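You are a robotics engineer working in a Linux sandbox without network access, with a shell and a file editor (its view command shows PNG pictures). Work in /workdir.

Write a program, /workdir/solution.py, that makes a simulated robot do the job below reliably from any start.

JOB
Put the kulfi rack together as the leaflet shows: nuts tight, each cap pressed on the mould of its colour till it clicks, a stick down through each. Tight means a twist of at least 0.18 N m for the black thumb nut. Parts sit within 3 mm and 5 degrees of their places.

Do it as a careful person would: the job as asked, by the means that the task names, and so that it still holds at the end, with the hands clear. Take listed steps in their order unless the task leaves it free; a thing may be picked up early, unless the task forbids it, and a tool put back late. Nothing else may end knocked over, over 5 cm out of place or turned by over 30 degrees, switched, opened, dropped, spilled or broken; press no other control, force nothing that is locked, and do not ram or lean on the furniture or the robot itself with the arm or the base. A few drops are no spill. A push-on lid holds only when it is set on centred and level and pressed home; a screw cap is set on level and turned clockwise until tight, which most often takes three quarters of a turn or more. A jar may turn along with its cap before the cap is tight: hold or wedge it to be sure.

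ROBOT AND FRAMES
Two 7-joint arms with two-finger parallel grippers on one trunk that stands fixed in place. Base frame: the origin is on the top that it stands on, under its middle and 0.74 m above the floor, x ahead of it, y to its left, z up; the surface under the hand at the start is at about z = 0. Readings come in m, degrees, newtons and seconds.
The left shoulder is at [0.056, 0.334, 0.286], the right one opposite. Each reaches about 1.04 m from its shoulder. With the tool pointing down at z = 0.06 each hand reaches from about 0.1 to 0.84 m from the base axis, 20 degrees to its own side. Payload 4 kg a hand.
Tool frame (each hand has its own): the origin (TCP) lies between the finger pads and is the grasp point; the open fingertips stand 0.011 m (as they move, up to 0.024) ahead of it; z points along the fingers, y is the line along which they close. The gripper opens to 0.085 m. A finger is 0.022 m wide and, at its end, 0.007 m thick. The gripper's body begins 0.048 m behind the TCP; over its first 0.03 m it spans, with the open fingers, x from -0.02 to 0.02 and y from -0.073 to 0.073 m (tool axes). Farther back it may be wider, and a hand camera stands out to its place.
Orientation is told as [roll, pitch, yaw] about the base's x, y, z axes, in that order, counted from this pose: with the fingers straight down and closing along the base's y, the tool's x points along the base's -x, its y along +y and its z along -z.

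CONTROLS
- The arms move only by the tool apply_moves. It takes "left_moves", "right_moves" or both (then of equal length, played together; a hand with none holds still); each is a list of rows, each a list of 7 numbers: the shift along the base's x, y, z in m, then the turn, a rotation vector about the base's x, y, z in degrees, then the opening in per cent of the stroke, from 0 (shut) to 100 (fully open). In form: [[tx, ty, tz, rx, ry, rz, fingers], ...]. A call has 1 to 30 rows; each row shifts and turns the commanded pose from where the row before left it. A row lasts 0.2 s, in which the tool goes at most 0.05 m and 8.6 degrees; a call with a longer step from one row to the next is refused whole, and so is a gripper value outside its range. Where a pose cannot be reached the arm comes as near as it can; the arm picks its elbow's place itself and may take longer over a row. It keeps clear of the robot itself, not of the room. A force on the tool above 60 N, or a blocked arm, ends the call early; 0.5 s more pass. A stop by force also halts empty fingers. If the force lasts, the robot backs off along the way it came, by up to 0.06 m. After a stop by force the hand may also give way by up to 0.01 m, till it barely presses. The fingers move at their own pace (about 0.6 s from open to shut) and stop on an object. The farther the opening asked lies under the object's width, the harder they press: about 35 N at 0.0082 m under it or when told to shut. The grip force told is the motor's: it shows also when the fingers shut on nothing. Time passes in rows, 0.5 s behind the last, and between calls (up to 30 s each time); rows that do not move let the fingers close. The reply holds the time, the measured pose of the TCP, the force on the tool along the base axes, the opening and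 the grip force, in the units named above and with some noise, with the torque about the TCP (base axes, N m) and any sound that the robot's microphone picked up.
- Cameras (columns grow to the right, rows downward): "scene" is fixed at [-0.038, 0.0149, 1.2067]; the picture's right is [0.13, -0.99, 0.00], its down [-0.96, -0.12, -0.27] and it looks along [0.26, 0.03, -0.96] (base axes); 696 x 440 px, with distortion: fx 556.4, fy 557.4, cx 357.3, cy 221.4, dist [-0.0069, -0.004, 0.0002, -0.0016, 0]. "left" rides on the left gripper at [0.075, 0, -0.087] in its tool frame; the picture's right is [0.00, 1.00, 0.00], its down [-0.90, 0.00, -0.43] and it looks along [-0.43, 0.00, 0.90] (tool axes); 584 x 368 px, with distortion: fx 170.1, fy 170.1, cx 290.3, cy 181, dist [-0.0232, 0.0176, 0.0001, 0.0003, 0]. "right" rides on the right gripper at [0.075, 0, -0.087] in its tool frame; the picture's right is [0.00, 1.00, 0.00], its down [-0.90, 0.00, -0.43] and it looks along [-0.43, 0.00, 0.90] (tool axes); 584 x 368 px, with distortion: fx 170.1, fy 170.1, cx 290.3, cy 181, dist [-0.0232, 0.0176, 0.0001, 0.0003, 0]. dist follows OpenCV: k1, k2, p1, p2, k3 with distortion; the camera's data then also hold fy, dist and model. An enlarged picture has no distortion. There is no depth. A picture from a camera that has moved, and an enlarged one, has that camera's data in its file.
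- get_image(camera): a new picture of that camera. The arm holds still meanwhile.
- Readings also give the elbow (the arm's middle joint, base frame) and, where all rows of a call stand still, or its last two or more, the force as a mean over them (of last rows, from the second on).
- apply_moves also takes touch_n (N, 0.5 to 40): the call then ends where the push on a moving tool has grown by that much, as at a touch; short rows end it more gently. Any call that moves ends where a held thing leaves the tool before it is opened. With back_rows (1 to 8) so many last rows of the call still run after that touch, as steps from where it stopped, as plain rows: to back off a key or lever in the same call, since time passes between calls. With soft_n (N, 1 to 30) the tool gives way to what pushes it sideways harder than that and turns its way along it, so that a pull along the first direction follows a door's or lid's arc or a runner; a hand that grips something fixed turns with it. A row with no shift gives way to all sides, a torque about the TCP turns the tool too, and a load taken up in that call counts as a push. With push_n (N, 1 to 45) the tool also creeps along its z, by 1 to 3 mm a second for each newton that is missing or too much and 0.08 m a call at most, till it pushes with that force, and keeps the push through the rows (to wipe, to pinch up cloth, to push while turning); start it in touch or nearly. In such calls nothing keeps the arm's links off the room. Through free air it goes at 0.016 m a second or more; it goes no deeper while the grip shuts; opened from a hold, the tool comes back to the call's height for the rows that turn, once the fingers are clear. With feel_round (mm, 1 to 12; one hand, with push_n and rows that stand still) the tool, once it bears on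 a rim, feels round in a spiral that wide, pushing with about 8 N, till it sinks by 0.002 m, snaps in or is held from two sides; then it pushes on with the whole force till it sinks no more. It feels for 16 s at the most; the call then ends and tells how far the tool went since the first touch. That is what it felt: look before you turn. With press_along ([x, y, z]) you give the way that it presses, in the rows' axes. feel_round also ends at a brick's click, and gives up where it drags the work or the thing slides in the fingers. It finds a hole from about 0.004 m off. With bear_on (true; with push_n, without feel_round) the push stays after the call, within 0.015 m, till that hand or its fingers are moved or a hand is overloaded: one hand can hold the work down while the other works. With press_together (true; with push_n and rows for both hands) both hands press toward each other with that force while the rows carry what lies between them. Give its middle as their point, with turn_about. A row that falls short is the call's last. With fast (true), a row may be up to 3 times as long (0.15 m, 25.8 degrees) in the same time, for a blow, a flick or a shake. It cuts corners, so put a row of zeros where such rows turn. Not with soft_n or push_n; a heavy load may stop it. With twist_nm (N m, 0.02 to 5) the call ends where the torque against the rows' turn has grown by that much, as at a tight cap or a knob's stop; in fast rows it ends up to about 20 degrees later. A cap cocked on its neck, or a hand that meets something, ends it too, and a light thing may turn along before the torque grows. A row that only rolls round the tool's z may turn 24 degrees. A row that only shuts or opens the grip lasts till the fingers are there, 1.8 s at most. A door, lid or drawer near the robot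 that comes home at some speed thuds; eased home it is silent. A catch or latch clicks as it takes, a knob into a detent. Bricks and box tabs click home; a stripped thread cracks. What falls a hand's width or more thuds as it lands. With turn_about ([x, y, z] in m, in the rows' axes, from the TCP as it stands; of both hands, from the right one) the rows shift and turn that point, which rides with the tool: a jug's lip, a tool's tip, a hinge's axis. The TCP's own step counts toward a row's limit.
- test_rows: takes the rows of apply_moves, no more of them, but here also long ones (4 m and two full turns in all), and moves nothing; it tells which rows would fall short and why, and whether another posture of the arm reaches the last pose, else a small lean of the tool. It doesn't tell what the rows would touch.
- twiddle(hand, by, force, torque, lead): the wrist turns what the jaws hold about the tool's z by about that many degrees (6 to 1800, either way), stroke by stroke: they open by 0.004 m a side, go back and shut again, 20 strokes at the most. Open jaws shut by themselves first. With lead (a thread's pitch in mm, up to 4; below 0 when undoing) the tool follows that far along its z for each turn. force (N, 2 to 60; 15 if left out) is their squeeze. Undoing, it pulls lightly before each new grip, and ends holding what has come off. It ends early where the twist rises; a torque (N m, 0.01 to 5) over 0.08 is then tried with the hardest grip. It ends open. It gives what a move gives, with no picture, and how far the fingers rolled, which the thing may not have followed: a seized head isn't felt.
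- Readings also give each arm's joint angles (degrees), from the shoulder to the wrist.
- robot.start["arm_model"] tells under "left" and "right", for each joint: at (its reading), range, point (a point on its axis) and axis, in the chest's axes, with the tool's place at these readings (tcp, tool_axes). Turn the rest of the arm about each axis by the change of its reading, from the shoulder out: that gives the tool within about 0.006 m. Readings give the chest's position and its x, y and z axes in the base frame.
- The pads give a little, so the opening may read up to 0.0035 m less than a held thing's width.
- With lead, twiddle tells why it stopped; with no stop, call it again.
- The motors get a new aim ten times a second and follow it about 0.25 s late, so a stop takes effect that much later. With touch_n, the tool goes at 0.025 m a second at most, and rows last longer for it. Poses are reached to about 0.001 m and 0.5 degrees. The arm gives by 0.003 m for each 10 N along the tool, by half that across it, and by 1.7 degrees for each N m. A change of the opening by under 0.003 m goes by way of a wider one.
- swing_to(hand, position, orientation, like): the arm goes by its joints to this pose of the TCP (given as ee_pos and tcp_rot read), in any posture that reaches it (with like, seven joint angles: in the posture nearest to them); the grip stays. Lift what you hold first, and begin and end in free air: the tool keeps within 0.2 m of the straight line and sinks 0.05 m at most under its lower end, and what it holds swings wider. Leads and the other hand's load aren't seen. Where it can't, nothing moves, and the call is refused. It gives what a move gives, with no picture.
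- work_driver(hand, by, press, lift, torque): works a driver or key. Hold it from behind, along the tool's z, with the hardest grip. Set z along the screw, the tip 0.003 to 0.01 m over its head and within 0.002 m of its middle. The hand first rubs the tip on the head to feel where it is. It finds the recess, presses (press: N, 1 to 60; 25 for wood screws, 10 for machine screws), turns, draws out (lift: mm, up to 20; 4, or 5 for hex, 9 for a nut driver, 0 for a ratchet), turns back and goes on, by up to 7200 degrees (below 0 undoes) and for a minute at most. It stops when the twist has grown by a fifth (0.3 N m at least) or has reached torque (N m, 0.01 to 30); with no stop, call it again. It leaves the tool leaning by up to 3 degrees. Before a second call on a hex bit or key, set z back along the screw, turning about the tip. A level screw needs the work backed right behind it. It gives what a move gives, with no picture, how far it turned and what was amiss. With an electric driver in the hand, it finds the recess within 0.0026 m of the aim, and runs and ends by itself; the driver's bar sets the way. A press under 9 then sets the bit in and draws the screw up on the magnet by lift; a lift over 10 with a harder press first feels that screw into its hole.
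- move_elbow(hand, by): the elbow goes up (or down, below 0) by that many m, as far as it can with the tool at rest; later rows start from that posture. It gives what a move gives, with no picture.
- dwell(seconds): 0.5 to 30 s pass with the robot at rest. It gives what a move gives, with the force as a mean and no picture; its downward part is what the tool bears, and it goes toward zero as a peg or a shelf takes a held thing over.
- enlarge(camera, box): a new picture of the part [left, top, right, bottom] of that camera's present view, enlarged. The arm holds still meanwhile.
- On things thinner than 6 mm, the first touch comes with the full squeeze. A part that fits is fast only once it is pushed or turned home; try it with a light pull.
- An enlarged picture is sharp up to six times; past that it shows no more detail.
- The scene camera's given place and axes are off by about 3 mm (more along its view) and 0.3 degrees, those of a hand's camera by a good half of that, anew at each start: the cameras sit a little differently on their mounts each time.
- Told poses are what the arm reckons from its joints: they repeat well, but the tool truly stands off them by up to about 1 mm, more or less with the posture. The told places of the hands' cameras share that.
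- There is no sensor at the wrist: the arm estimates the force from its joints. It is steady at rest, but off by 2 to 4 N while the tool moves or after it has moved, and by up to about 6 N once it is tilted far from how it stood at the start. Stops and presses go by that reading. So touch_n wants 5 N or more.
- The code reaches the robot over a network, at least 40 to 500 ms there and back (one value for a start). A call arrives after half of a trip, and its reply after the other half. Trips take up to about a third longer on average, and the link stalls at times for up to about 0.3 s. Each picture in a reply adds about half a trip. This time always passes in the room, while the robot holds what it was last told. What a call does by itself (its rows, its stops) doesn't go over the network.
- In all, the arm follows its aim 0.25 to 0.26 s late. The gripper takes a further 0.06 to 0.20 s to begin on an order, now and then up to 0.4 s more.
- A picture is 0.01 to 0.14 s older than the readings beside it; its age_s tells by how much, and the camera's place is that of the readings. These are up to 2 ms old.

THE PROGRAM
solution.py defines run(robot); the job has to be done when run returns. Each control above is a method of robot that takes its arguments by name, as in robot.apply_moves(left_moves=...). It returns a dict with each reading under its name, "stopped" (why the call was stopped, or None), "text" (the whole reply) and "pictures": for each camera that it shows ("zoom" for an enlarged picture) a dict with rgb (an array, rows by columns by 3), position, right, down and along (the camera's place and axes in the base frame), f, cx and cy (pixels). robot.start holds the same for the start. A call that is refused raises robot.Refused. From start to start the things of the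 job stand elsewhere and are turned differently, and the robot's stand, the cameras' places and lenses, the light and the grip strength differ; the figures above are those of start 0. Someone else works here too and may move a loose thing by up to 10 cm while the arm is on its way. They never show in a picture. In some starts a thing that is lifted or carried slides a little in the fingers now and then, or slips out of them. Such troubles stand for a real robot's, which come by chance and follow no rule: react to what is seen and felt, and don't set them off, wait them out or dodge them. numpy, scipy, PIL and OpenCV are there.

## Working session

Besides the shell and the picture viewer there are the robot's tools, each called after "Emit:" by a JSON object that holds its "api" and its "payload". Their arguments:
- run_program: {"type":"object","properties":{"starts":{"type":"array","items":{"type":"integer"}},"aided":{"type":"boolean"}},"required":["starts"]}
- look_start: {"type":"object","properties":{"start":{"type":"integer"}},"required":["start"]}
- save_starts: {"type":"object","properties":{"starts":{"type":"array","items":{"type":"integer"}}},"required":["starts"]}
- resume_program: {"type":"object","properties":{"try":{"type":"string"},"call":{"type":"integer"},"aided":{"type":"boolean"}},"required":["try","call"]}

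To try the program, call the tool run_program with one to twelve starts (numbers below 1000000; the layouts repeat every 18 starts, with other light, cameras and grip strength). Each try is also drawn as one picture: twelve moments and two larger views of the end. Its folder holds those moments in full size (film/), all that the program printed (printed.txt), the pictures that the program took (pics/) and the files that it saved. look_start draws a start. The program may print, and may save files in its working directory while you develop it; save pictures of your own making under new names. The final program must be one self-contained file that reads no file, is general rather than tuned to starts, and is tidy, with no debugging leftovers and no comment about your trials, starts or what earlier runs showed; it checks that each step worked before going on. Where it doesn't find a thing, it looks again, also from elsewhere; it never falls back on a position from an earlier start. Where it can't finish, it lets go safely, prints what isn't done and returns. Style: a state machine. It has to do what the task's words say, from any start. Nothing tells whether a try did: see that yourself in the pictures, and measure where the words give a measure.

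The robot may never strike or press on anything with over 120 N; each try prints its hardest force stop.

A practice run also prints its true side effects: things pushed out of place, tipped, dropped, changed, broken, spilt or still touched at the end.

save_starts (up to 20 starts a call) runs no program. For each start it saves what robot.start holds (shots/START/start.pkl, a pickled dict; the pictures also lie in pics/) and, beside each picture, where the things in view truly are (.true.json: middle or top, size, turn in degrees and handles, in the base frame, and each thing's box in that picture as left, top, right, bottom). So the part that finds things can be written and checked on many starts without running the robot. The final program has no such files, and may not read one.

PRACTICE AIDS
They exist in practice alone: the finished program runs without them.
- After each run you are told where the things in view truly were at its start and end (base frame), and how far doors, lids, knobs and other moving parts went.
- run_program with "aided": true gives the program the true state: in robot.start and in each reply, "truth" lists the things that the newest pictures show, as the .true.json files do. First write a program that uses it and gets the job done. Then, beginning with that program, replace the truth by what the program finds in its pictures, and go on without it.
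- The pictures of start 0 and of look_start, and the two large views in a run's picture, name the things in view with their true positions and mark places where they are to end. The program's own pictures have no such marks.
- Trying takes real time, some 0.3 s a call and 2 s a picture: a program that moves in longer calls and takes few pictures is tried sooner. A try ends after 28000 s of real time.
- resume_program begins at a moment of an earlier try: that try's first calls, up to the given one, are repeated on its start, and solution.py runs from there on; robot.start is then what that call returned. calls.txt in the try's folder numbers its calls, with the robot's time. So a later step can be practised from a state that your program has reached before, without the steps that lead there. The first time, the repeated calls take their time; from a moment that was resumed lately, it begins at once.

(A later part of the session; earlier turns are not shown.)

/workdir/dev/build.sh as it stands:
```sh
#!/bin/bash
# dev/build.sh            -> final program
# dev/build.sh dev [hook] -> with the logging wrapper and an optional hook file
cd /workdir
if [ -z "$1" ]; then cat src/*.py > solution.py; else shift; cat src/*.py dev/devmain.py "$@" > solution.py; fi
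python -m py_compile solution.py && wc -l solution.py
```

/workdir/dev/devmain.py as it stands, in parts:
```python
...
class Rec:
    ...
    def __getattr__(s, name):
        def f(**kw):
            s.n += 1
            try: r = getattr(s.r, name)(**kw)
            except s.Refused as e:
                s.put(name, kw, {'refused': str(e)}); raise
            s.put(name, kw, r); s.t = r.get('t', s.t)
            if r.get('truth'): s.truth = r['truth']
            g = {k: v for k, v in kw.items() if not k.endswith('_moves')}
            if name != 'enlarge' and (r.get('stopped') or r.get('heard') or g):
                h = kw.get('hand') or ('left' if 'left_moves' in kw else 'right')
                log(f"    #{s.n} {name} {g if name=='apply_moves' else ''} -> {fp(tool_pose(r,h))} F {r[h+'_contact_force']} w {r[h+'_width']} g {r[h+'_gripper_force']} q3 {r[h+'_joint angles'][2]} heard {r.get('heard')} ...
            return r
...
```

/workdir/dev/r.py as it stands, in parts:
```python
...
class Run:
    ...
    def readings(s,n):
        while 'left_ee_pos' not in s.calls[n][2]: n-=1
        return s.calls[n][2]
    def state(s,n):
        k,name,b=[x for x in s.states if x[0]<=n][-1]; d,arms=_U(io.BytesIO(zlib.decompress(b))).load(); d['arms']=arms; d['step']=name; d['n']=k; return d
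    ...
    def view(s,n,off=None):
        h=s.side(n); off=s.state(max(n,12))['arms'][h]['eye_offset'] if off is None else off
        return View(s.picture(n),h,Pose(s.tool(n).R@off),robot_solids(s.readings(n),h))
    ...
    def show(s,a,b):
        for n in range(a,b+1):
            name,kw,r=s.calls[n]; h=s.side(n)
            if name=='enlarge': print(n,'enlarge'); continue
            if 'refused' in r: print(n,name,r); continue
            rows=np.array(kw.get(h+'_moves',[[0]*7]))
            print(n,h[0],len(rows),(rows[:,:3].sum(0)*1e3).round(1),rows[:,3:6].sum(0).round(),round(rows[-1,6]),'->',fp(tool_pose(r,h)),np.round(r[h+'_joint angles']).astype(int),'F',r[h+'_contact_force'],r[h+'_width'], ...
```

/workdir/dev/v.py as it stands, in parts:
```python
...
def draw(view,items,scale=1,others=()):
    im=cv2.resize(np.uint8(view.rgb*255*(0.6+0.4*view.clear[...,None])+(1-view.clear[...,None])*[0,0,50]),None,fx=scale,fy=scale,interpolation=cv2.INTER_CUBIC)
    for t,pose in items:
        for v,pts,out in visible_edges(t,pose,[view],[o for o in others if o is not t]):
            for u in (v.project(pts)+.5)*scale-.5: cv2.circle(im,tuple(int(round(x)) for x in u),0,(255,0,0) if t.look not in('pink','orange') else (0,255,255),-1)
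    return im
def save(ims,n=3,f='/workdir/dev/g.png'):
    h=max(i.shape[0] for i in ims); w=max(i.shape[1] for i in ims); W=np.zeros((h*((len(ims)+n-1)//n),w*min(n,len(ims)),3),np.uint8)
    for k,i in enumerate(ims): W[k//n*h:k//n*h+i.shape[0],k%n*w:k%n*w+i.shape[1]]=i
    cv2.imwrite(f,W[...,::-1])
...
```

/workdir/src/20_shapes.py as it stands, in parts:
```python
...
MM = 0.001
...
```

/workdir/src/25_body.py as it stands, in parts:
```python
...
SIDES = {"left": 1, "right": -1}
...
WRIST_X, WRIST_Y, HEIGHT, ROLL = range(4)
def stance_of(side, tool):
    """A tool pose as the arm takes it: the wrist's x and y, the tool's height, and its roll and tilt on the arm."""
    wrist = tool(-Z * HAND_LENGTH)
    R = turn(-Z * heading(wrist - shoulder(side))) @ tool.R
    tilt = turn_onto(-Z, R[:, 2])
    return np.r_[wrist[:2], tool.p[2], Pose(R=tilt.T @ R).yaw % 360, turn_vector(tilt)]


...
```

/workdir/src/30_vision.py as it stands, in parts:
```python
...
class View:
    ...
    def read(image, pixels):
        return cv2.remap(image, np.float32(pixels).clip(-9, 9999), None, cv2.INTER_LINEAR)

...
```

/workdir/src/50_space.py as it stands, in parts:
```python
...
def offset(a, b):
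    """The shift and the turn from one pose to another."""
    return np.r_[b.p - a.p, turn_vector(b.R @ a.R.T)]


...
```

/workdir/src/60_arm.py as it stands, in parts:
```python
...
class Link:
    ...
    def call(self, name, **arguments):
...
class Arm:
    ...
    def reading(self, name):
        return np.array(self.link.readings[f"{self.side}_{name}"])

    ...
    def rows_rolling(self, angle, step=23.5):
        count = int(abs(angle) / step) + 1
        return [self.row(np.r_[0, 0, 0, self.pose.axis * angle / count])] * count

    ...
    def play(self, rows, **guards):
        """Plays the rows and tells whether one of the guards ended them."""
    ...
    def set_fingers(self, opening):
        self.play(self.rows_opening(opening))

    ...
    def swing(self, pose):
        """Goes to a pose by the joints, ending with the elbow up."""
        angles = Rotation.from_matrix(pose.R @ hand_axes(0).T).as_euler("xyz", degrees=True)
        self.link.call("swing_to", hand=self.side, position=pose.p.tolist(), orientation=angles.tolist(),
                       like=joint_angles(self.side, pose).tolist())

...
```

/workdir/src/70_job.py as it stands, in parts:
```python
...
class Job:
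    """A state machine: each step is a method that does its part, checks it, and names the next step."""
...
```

```bash
cd /workdir
grep -E "INSERT|touch_n|feel|push_n" runs/018_start14/log.txt | awk '/INSERT/{p=1} p' | grep -v " g 0\.[0-9] " | cut -c1-150 | sed 's/apply_moves//; s/stop stopped in//' | tail -42; python - <<'E'
exec(open('/workdir/dev/r.py').read())
r=Run('018_start8'); q=Run('018_start14')
save([draw(r.view(n),[]) for n in (40,41,67,70,71,109,357,360,371)])
E
```

```text
[87s #42] INSERT guide
    #47  {'touch_n': 7} -> [ 398.6 -143.3   64.5] yaw 90.7 tilt 175.2 F [-0.4, 0.6, 2.0] w 0.056 g 32.6 q3 -20.1 heard None stop 
[115s #68] INSERT first nut
    #76  {'touch_n': 7} -> [395.1 -18.6  91.1] yaw -1.9 tilt 179.3 F [0.9, -2.8, 1.2] w 0.026 g 32.0 q3 -77.1 heard None stop 
    #77  {'push_n': 5, 'twist_nm': 0.5} -> [396.2 -20.2  90.2] yaw 88.7 tilt 179.4 F [1.0, -4.3, 5.3] w 0.026 g 33.1 q3 -6.3 heard None sto
[258s #130] INSERT second nut
    #138  {'touch_n': 7} -> [ 401.5 -268.3   92.8] yaw -33.2 tilt 172.8 F [1.1, -2.0, 2.5] w 0.0252 g 29.3 q3 -57.1 heard None stop 
    #139  {'push_n': 5, 'twist_nm': 0.5} -> [ 401.2 -270.2   87.1] yaw 52.7 tilt 173.4 F [0.2, -4.3, 4.1] w 0.026 g 29.8 q3 23.4 heard None
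    #169  {'push_n': 5, 'twist_nm': 0.5} -> [ 401.  -268.6   88.9] yaw 63.8 tilt 177.7 F [-4.3, -3.1, 3.9] w 0.0252 g 28.7 q3 14.7 heard No
[430s #216] INSERT pink mould
    #220  {'touch_n': 7} -> [396.7 -55.6  89.4] yaw 131.7 tilt 179.8 F [1.5, 0.4, 1.0] w 0.0456 g 30.1 q3 -36.6 heard None stop 
    #221  {'touch_n': 7} -> [397.  -55.9  84. ] yaw 131.7 tilt 179.8 F [2.1, 1.6, 5.6] w 0.0456 g 29.0 q3 -36.3 heard None stop 
[465s #247] INSERT green mould
    #249  {'touch_n': 7} -> [ 398.3 -112.2   88.9] yaw 118.6 tilt 179.6 F [0.6, 0.5, 2.7] w 0.0448 g 26.1 q3 -35.7 heard None stop 
    #250  {'touch_n': 7} -> [ 398.4 -112.9   83.6] yaw 118.6 tilt 179.7 F [0.3, 1.4, 6.3] w 0.0448 g 25.7 q3 -35.4 heard None stop 
[500s #273] INSERT orange mould
    #277  {'touch_n': 7} -> [ 401.9 -169.2   90.2] yaw -123.7 tilt 175.1 F [-0.2, -0.3, -0.2] w 0.0456 g 29.4 q3 -60.0 heard None stop 
    #278  {'touch_n': 7} -> [ 401.5 -168.7   85.3] yaw -123.7 tilt 175.2 F [0.0, 0.3, 0.8] w 0.0456 g 29.1 q3 -59.3 heard None stop stopped
[538s #300] INSERT blue mould
    #302  {'touch_n': 7} -> [ 401.9 -227.8   88.8] yaw -130.7 tilt 179.8 F [-0.3, 0.4, -1.5] w 0.0456 g 28.6 q3 -39.5 heard None stop 
    #303  {'touch_n': 7} -> [ 402.3 -227.8   84.6] yaw -130.7 tilt 179.7 F [-1.6, 0.7, 3.6] w 0.0456 g 29.5 q3 -38.8 heard None stop 
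[568s #324] INSERT pink cap
    #326  {'touch_n': 7} -> [403.3 -48.4 108.4] yaw -132.7 tilt 167.7 F [1.0, -0.4, 0.4] w 0.018 g 31.0 q3 -44.0 heard snap 
    #327  {'push_n': 12, 'press_along': [0, 0, -1]} -> [403.6 -48.5 108.1] yaw -132.8 tilt 167.7 F [-1.6, -3.2, 13.0] w 0.018 g 31.6 q3 -43
[601s #349] INSERT green cap
    #353  {'touch_n': 7} -> [ 398.2 -114.3  107.7] yaw 119.3 tilt 179.4 F [0.4, -0.1, 2.4] w 0.0176 g 25.5 q3 -38.1 heard snap stop stopped
    #354  {'push_n': 12, 'press_along': [0, 0, -1]} -> [ 398.9 -114.7  107.3] yaw 119.4 tilt 179.4 F [-0.9, 3.2, 12.1] w 0.0176 g 26.2 q3 -
[638s #375] INSERT orange cap
    #378  {'touch_n': 7} -> [ 404.8 -168.9  108.9] yaw -162.5 tilt 169.9 F [2.4, -0.9, 1.4] w 0.0172 g 27.5 q3 -44.6 heard snap stop stoppe
    #379  {'push_n': 12, 'press_along': [0, 0, -1]} -> [ 405.  -168.9  108.6] yaw -162.5 tilt 169.7 F [-0.9, -0.6, 12.6] w 0.0172 g 27.5 q3
[678s #401] INSERT blue cap
    #403  {'touch_n': 7} -> [ 406.4 -226.7  110.1] yaw -151.7 tilt 176.6 F [1.0, 1.4, 0.8] w 0.0184 g 31.3 q3 -118.5 heard snap stop stoppe
    #404  {'touch_n': 7} -> [ 406.4 -226.7  110.1] yaw -151.6 tilt 176.6 F [1.5, 0.8, 1.4] w 0.0184 g 31.5 q3 -118.4 heard None stop stoppe
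    #405  {'push_n': 8, 'feel_round': 3, 'press_along': [0, 0, -1]} -> [ 404.6 -226.5  108.4] yaw -151.6 tilt 176.6 F [1.4, -1.0, 5.4] w 0.
    #406  {'touch_n': 7} -> [ 404.3 -226.2  108.6] yaw -152.1 tilt 176.5 F [1.0, -0.7, 1.8] w 0.0172 g 28.3 q3 -116.9 heard None stop stopp
    #407  {'push_n': 12, 'press_along': [0, 0, -1]} -> [ 404.2 -226.3  108.2] yaw -152.1 tilt 176.7 F [1.4, -1.1, 11.7] w 0.0172 g 28.6 q3 
```

View /workdir/dev/g.png

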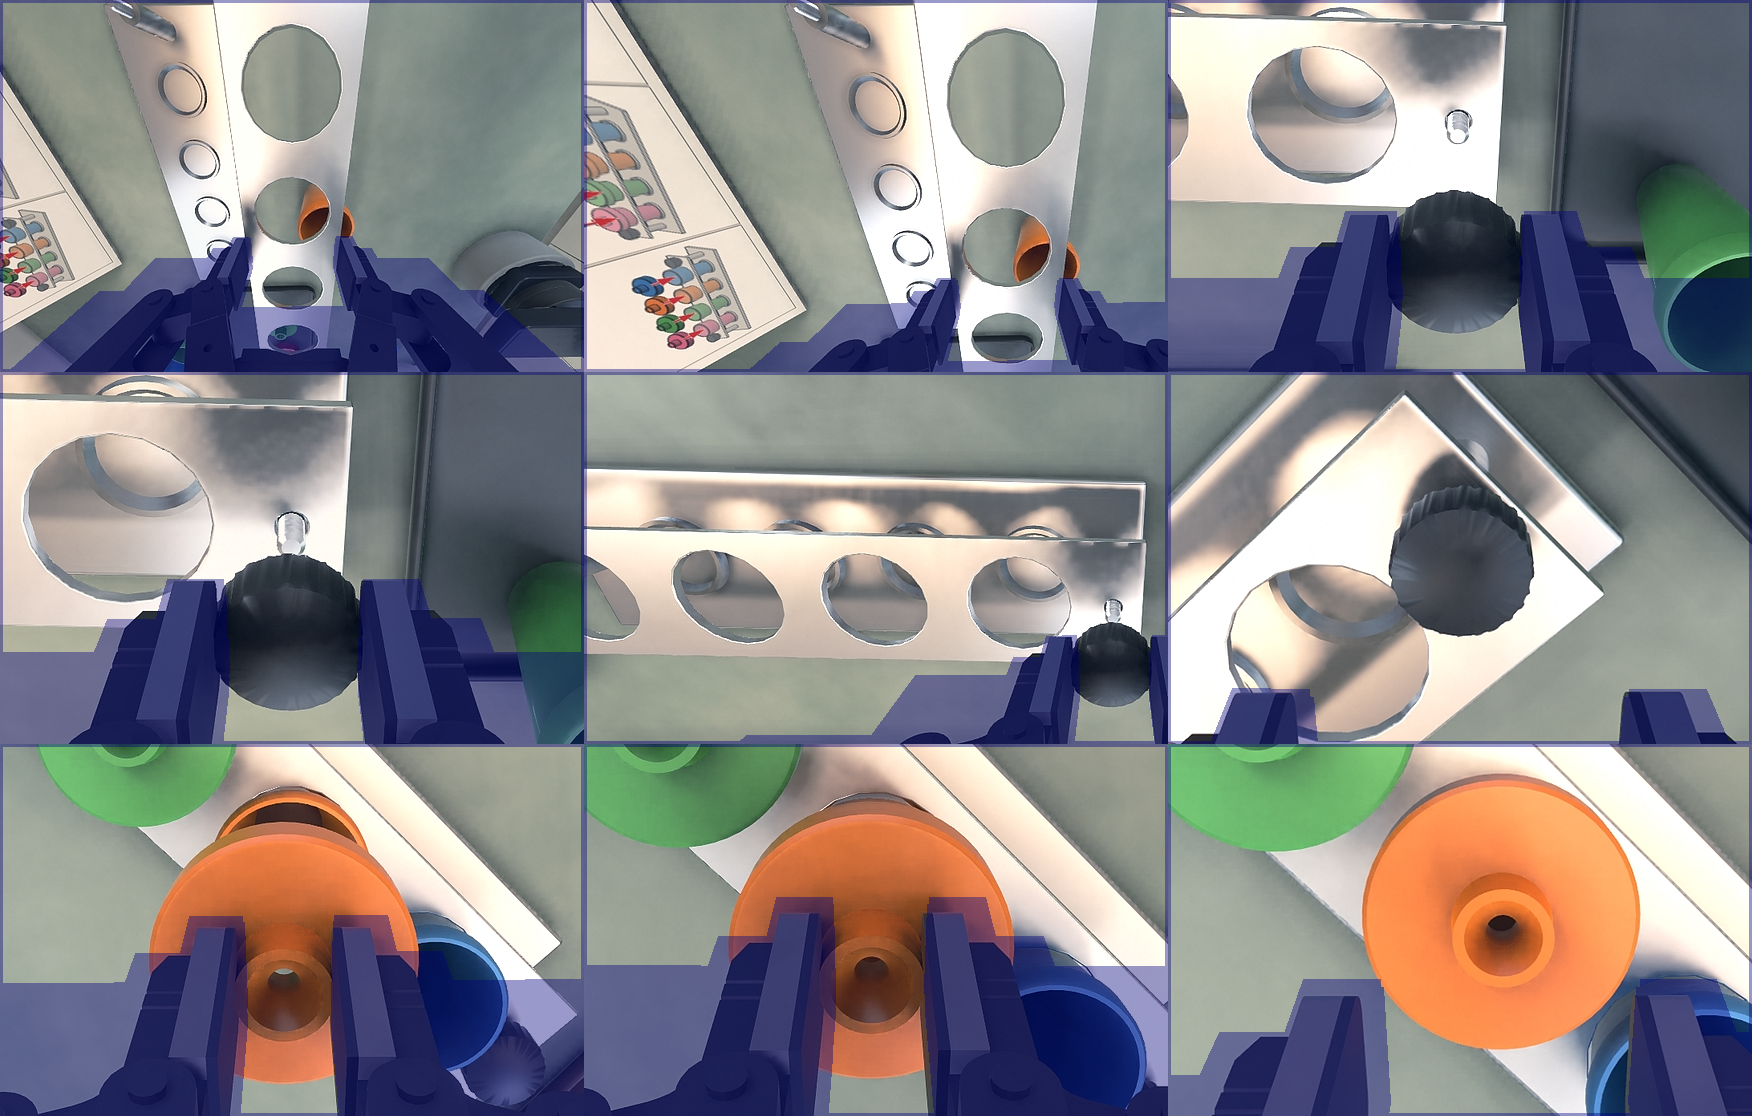

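```bash
cd /workdir; cat > dev/h_twist.py <<'E'
def run(robot):
    global REC
    REC = Rec(robot); REC.start = dict(REC.start, pictures={s: dict(f=170.1, cx=290.3, cy=181., rgb=np.zeros((368, 584, 3))) for s in SIDES})
    job = Job(REC); a = job.arms['right']; L = job.link
    a.set_fingers(.040)
    roll = lambda: stance_of('right', a.pose)[ROLL]
    def elbow(by):
        t = L.readings['t']; p = a.pose; r = L.call('move_elbow', hand='right', by=by)
        print('elbow', by, round(r['t'] - t, 1), a.reading('joint angles'), a.reading('elbow')*1000, offset(p, a.pose) * [1e3, 1e3, 1e3, 1, 1, 1], r['stopped'], [l[:200] for l in r['text'].split('\n') if not l.startswith(('left','right','chest','t:'))])
    elbow(.3)
    a.play(a.rows_rolling(-135, 8)); print(a.reading('joint angles')); elbow(.3); elbow(.3)
    for top in (230, 315):
      for pre in (0, 10):
        for rate in (4.5, 12):
            out = []
            for tw in (.08, .12, .16, .2):
                a.play(a.rows_rolling(roll() - top, 12)); t0 = a.reading('ft_torque')[2]
                if pre: a.play(a.rows_rolling(pre, 12))
                t1 = a.reading('ft_torque')[2]; r0 = roll(); s = a.play(a.rows_rolling(60, rate), twist_nm=tw)
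                out.append(f"{tw}:{'STOP' if s else 'ok'}@{r0-roll():.0f} ({t0},{t1},{a.reading('ft_torque')[2]})")
            print(top, pre, rate, *out)
    print([L.call('dwell', seconds=.5)['right_ft_torque'][2] for _ in range(8)], [L.call('dwell', seconds=2)['right_ft_torque'][2] for _ in range(4)])
    print(L.readings['text'][-500:])
E
dev/build.sh dev dev/h_twist.py
```

```text
1635 solution.py
```

Emit:
{"api": "resume_program", "payload": {"try": "018_start8", "call": 86}}

```text
start 8: the program ran to its end; ended at 362 s after 97 calls; force stops 0; side effects: none; picture: runs/019_start8/film.png
truly, at the start (base frame, m): kulfi rack base middle [0.359, -0.12, 0.031], turned -91.0 degrees; holed guide middle [0.272, -0.46, 0.022], turned -87.0 degrees; pink kulfi mould middle [0.456, 0.274, 0.035], turned 119.0 degrees; bamboo stick middle [0.341, -0.346, 0.069], turned -87.0 degrees; green kulfi mould middle [0.413, 0.086, 0.039], turned 31.0 degrees; bamboo stick middle [0.345, -0.386, 0.069], turned -87.0 degrees; orange kulfi mould middle [0.241, -0.107, 0.035], turned 67.0 degrees; bamboo stick middle [0.348, -0.427, 0.069], turned -87.0 degrees; blue kulfi mould middle [0.47, 0.19, 0.035], turned -15.0 degrees; bamboo stick middle [0.35, -0.467, 0.069], turned -87.0 degrees; black thumb nut middle [0.572, -0.523, 0.009], turned -95.0 degrees; black thumb nut middle [0.422, -0.522, 0.013], turned -154.0 degrees; pink mould cap middle [0.292, 0.22, 0.016], turned -90.0 degrees; green mould cap middle [0.295, 0.129, 0.016], turned 113.0 degrees; orange mould cap middle [0.196, 0.38, 0.012], turned 169.0 degrees; blue mould cap middle [0.107, 0.216, 0.012], turned 38.0 degrees
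truly, at the end (base frame, m): kulfi rack base middle [0.358, -0.119, 0.031], turned -91.0 degrees; holed guide middle [0.359, -0.119, 0.051], turned -91.0 degrees; pink kulfi mould middle [0.456, 0.274, 0.035], turned 119.0 degrees; bamboo stick middle [0.341, -0.346, 0.069], turned -87.0 degrees; green kulfi mould middle [0.413, 0.086, 0.039], turned 31.0 degrees; bamboo stick middle [0.344, -0.386, 0.069], turned -87.0 degrees; orange kulfi mould middle [0.241, -0.107, 0.035], turned 67.0 degrees; blue kulfi mould middle [0.47, 0.19, 0.035], turned -15.0 degrees; bamboo stick middle [0.35, -0.467, 0.069], turned -87.0 degrees; black thumb nut middle [0.572, -0.523, 0.009], turned -95.0 degrees; black thumb nut middle [0.361, 0.006, 0.066], turned -43.0 degrees; pink mould cap middle [0.292, 0.22, 0.016], turned -90.0 degrees; green mould cap middle [0.295, 0.129, 0.016], turned 113.0 degrees; orange mould cap middle [0.196, 0.38, 0.012], turned 169.0 degrees; blue mould cap middle [0.107, 0.216, 0.012], turned 38.0 degrees; black tray middle [0.339, 0.185, 0.006], turned -90.0 degrees
elbow 0.3 2.5 [  63.6   35.9   22.7  103.6  -18.1   44.1 -120.8] [ 175.9 -110.   624.9] [-0.1  0.1  0.   0.1  0.  -0. ] None []
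[ 38.9  35.8 -14.1 102.8  13.3  42.7 -14.2]
elbow 0.3 1.0 [ 38.9  35.8 -14.1 102.8  13.2  42.8 -14.4] [ 254.  -180.1  628. ] [-0.3 -0.1 -0.1 -0.1  0.1 -0.2] None []
elbow 0.3 1.0 [ 38.9  35.8 -14.1 102.8  13.2  42.8 -14.4] [ 254.  -180.1  628. ] [0.  0.1 0.1 0.  0.  0. ] None []
230 0 4.5 0.08:ok@60 (0.18,0.18,0.05) 0.12:ok@60 (0.22,0.22,0.27) 0.16:ok@61 (0.17,0.17,0.02) 0.2:ok@60 (0.13,0.13,0.24)
230 0 12 0.08:ok@60 (0.18,0.18,0.07) 0.12:STOP@25 (0.09,0.09,0.18) 0.16:ok@60 (0.1,0.1,0.15) 0.2:ok@60 (0.08,0.08,0.18)
230 10 4.5 0.08:STOP@30 (0.06,0.16,0.09) 0.12:ok@60 (0.14,0.16,0.2) 0.16:ok@60 (0.2,0.09,0.16) 0.2:ok@60 (0.18,0.16,0.0)
230 10 12 0.08:STOP@11 (0.09,-0.02,0.13) 0.12:STOP@34 (0.1,0.03,0.15) 0.16:STOP@23 (-0.03,0.07,0.26) 0.2:ok@60 (0.21,0.09,0.19)
315 0 4.5 0.08:ok@60 (0.18,0.18,0.14) 0.12:ok@60 (0.16,0.16,0.12) 0.16:ok@60 (0.15,0.15,0.14) 0.2:ok@60 (0.07,0.07,0.07)
315 0 12 0.08:ok@60 (0.15,0.15,0.12) 0.12:ok@60 (0.16,0.16,0.07) 0.16:ok@60 (0.14,0.14,0.07) 0.2:ok@60 (0.29,0.29,0.05)
315 10 4.5 0.08:ok@60 (-0.06,0.13,0.07) 0.12:STOP@20 (-0.05,-0.07,0.16) 0.16:ok@60 (0.08,0.08,-0.01) 0.2:ok@60 (0.12,0.15,0.05)
315 10 12 0.08:STOP@19 (0.12,0.11,0.2) 0.12:ok@60 (0.05,0.16,0.13) 0.16:ok@60 (0.13,0.13,0.07) 0.2:ok@60 (0.03,0.07,0.07)
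[0.07, 0.08, 0.06, 0.05, 0.05, 0.06, 0.07, 0.06] [0.07, 0.07, 0.09, 0.06]
8, -4.1, 101.7, 0.8, 64.1, -0.5]
left_elbow: [0.0912, 0.4249, 0.6951]
right_ee_pos: [0.3616, 0.0044, 0.0865]
right_tcp_rot: [-0.3, 0.4, -67.2]
right_contact_force: [1.7, 0.2, 0.2]
right_mean force: [1.63, 0.39, 0.31]
right_ft_torque: [0.0, 0.13, 0.06]
right_width: 0.0396
right_gripper_force: 0.0
right_joint angles: [27.7, 39.2, -30.1, 102.3, 25.6, 45.6, 42.3]
right_elbow: [0.296, -0.2129, 0.614]
chest position: [0.0001, 0.0, 0.2857]
chest axes: [[1.0, 0.0, 0.0], [0.0, 1.0, 0.0], [0.0, 0.0, 1.0]]
```

```bash
cd /workdir; cat > dev/h_twist.py <<'E'
def run(robot):
    global REC
    REC = Rec(robot); REC.start = dict(REC.start, pictures={s: dict(f=170.1, cx=290.3, cy=181., rgb=np.zeros((368, 584, 3))) for s in SIDES})
    job = Job(REC); a = job.arms['right']; L = job.link
    roll = lambda: stance_of('right', a.pose)[ROLL]
    tq = lambda n: [L.call('dwell', seconds=.5)['right_ft_torque'][2] for _ in range(n)]
    def nut():
        T = L.call('get_image', camera='right')['truth']; T = T['things'] if isinstance(T, dict) else T
        return [t['yaw'] for t in T if 'nut' in t['name'] and t['centre'][2] > .05]
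    a.set_fingers(.036)
    for k, (ang, sq) in enumerate([(60, 8), (60, 8), (40, 8), (15, 8), (15, 8), (15, 8), (15, 8), (20, 8), (30, 8), (60, 8), (30, 12), (60, 12), (30, 25), (30, 3.5), (30, 6)]):
        a.play(a.rows_rolling(roll() - 230, 12)); a.set_fingers(.0255 - sq * MM); g = a.reading('gripper_force')
        a.play(a.rows_rolling(ang, 4.5)); t = [float(a.reading('ft_torque')[2])] + tq(3); y = roll()
        a.set_fingers(.036); u = [float(a.reading('ft_torque')[2])] + tq(2)
        print(ang, sq, g, t, u, 'diff', round(np.mean(t[1:]) - np.mean(u[1:]), 2), 'spring', round(y - roll(), 1), nut(), L.heard)
E
dev/build.sh dev dev/h_twist.py
```

```text
1627 solution.py
```

Emit:
{"api": "resume_program", "payload": {"try": "018_start8", "call": 98, "aided": true}}

```text
start 8: the program crashed; ended at 233 s after 11 calls; force stops 0; side effects: none; picture: runs/020_start8/film.png
truly, at the start (base frame, m): kulfi rack base middle [0.359, -0.12, 0.031], turned -91.0 degrees; holed guide middle [0.272, -0.46, 0.022], turned -87.0 degrees; pink kulfi mould middle [0.456, 0.274, 0.035], turned 119.0 degrees; bamboo stick middle [0.341, -0.346, 0.069], turned -87.0 degrees; green kulfi mould middle [0.413, 0.086, 0.039], turned 31.0 degrees; bamboo stick middle [0.345, -0.386, 0.069], turned -87.0 degrees; orange kulfi mould middle [0.241, -0.107, 0.035], turned 67.0 degrees; bamboo stick middle [0.348, -0.427, 0.069], turned -87.0 degrees; blue kulfi mould middle [0.47, 0.19, 0.035], turned -15.0 degrees; bamboo stick middle [0.35, -0.467, 0.069], turned -87.0 degrees; black thumb nut middle [0.572, -0.523, 0.009], turned -95.0 degrees; black thumb nut middle [0.422, -0.522, 0.013], turned -154.0 degrees; pink mould cap middle [0.292, 0.22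, 0.016], turned -90.0 degrees; green mould cap middle [0.295, 0.129, 0.016], turned 113.0 degrees; orange mould cap middle [0.196, 0.38, 0.012], turned 169.0 degrees; blue mould cap middle [0.107, 0.216, 0.012], turned 38.0 degrees
truly, at the end (base frame, m): kulfi rack base middle [0.359, -0.12, 0.031], turned -91.0 degrees; holed guide middle [0.359, -0.119, 0.051], turned -91.0 degrees; pink kulfi mould middle [0.456, 0.274, 0.035], turned 119.0 degrees; green kulfi mould middle [0.413, 0.086, 0.039], turned 31.0 degrees; bamboo stick middle [0.344, -0.386, 0.069], turned -87.0 degrees; orange kulfi mould middle [0.241, -0.107, 0.035], turned 67.0 degrees; bamboo stick middle [0.348, -0.427, 0.069], turned -87.0 degrees; blue kulfi mould middle [0.47, 0.19, 0.035], turned -15.0 degrees; bamboo stick middle [0.35, -0.467, 0.069], turned -87.0 degrees; black thumb nut middle [0.572, -0.523, 0.009], turned -95.0 degrees; black thumb nut middle [0.362, 0.005, 0.063], turned -104.0 degrees; pink mould cap middle [0.292, 0.22, 0.016], turned -90.0 degrees; green mould cap middle [0.295, 0.129, 0.016], turned 113.0 degrees; orange mould cap middle [0.196, 0.38, 0.012], turned 169.0 degrees; blue mould cap middle [0.107, 0.216, 0.012], turned 38.0 degrees; black tray middle [0.339, 0.185, 0.006], turned -90.0 degrees
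Traceback (most recent call last):
  File "solution.py", line 1627, in run
    print(ang, sq, g, t, u, 'diff', round(np.mean(t[1:]) - np.mean(u[1:]), 2), 'spring', round(y - roll(), 1), nut(), L.heard)
                                                                                                               ~~~^^
  File "solution.py", line 1620, in nut
    T = L.call('get_image', camera='right')['truth']; T = T['things'] if isinstance(T, dict) else T
        ~~~~~~^^^^^^^^^^^^^^^^^^^^^^^^^^^^^
  File "solution.py", line 1033, in call
    reply = getattr(self.robot, name)(**arguments)
  File "solution.py", line 1554, in f
    log(f"    #{s.n} {name} {g if name=='apply_moves' else ''} -> {fp(tool_pose(r,h))} F {r[h+'_contact_force']} w {r[h+'_width']} g {r[h+'_gripper_force']} q3 {r[h+'_joint angles'][2]} heard {r.get('heard')} stop {(r.get('stopped') or '')[:150]}")
                                                                      ~~~~~~~~~^^^^^
  File "solution.py", line 361, in tool_pose
    R = Rotation.from_euler("xyz", readings[side + "_tcp_rot"], degrees=True).as_matrix()
                                   ~~~~~~~~^^^^^^^^^^^^^^^^^^^
KeyError: 'right_tcp_rot'
```

```bash
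cd /workdir && wc -l src/*.py && cat dev/build.sh
```

```text
  100 src/10_base.py
  175 src/20_shapes.py
  102 src/25_body.py
  253 src/30_vision.py
  148 src/40_table.py
  119 src/50_space.py
  117 src/55_plan.py
  142 src/60_arm.py
  354 src/70_job.py
 1510 total
#!/bin/bash
# dev/build.sh            -> final program
# dev/build.sh dev [hook] -> with the logging wrapper and an optional hook file
cd /workdir
if [ -z "$1" ]; then cat src/*.py > solution.py; else shift; cat src/*.py dev/devmain.py "$@" > solution.py; fi
python -m py_compile solution.py && wc -l solution.py
```

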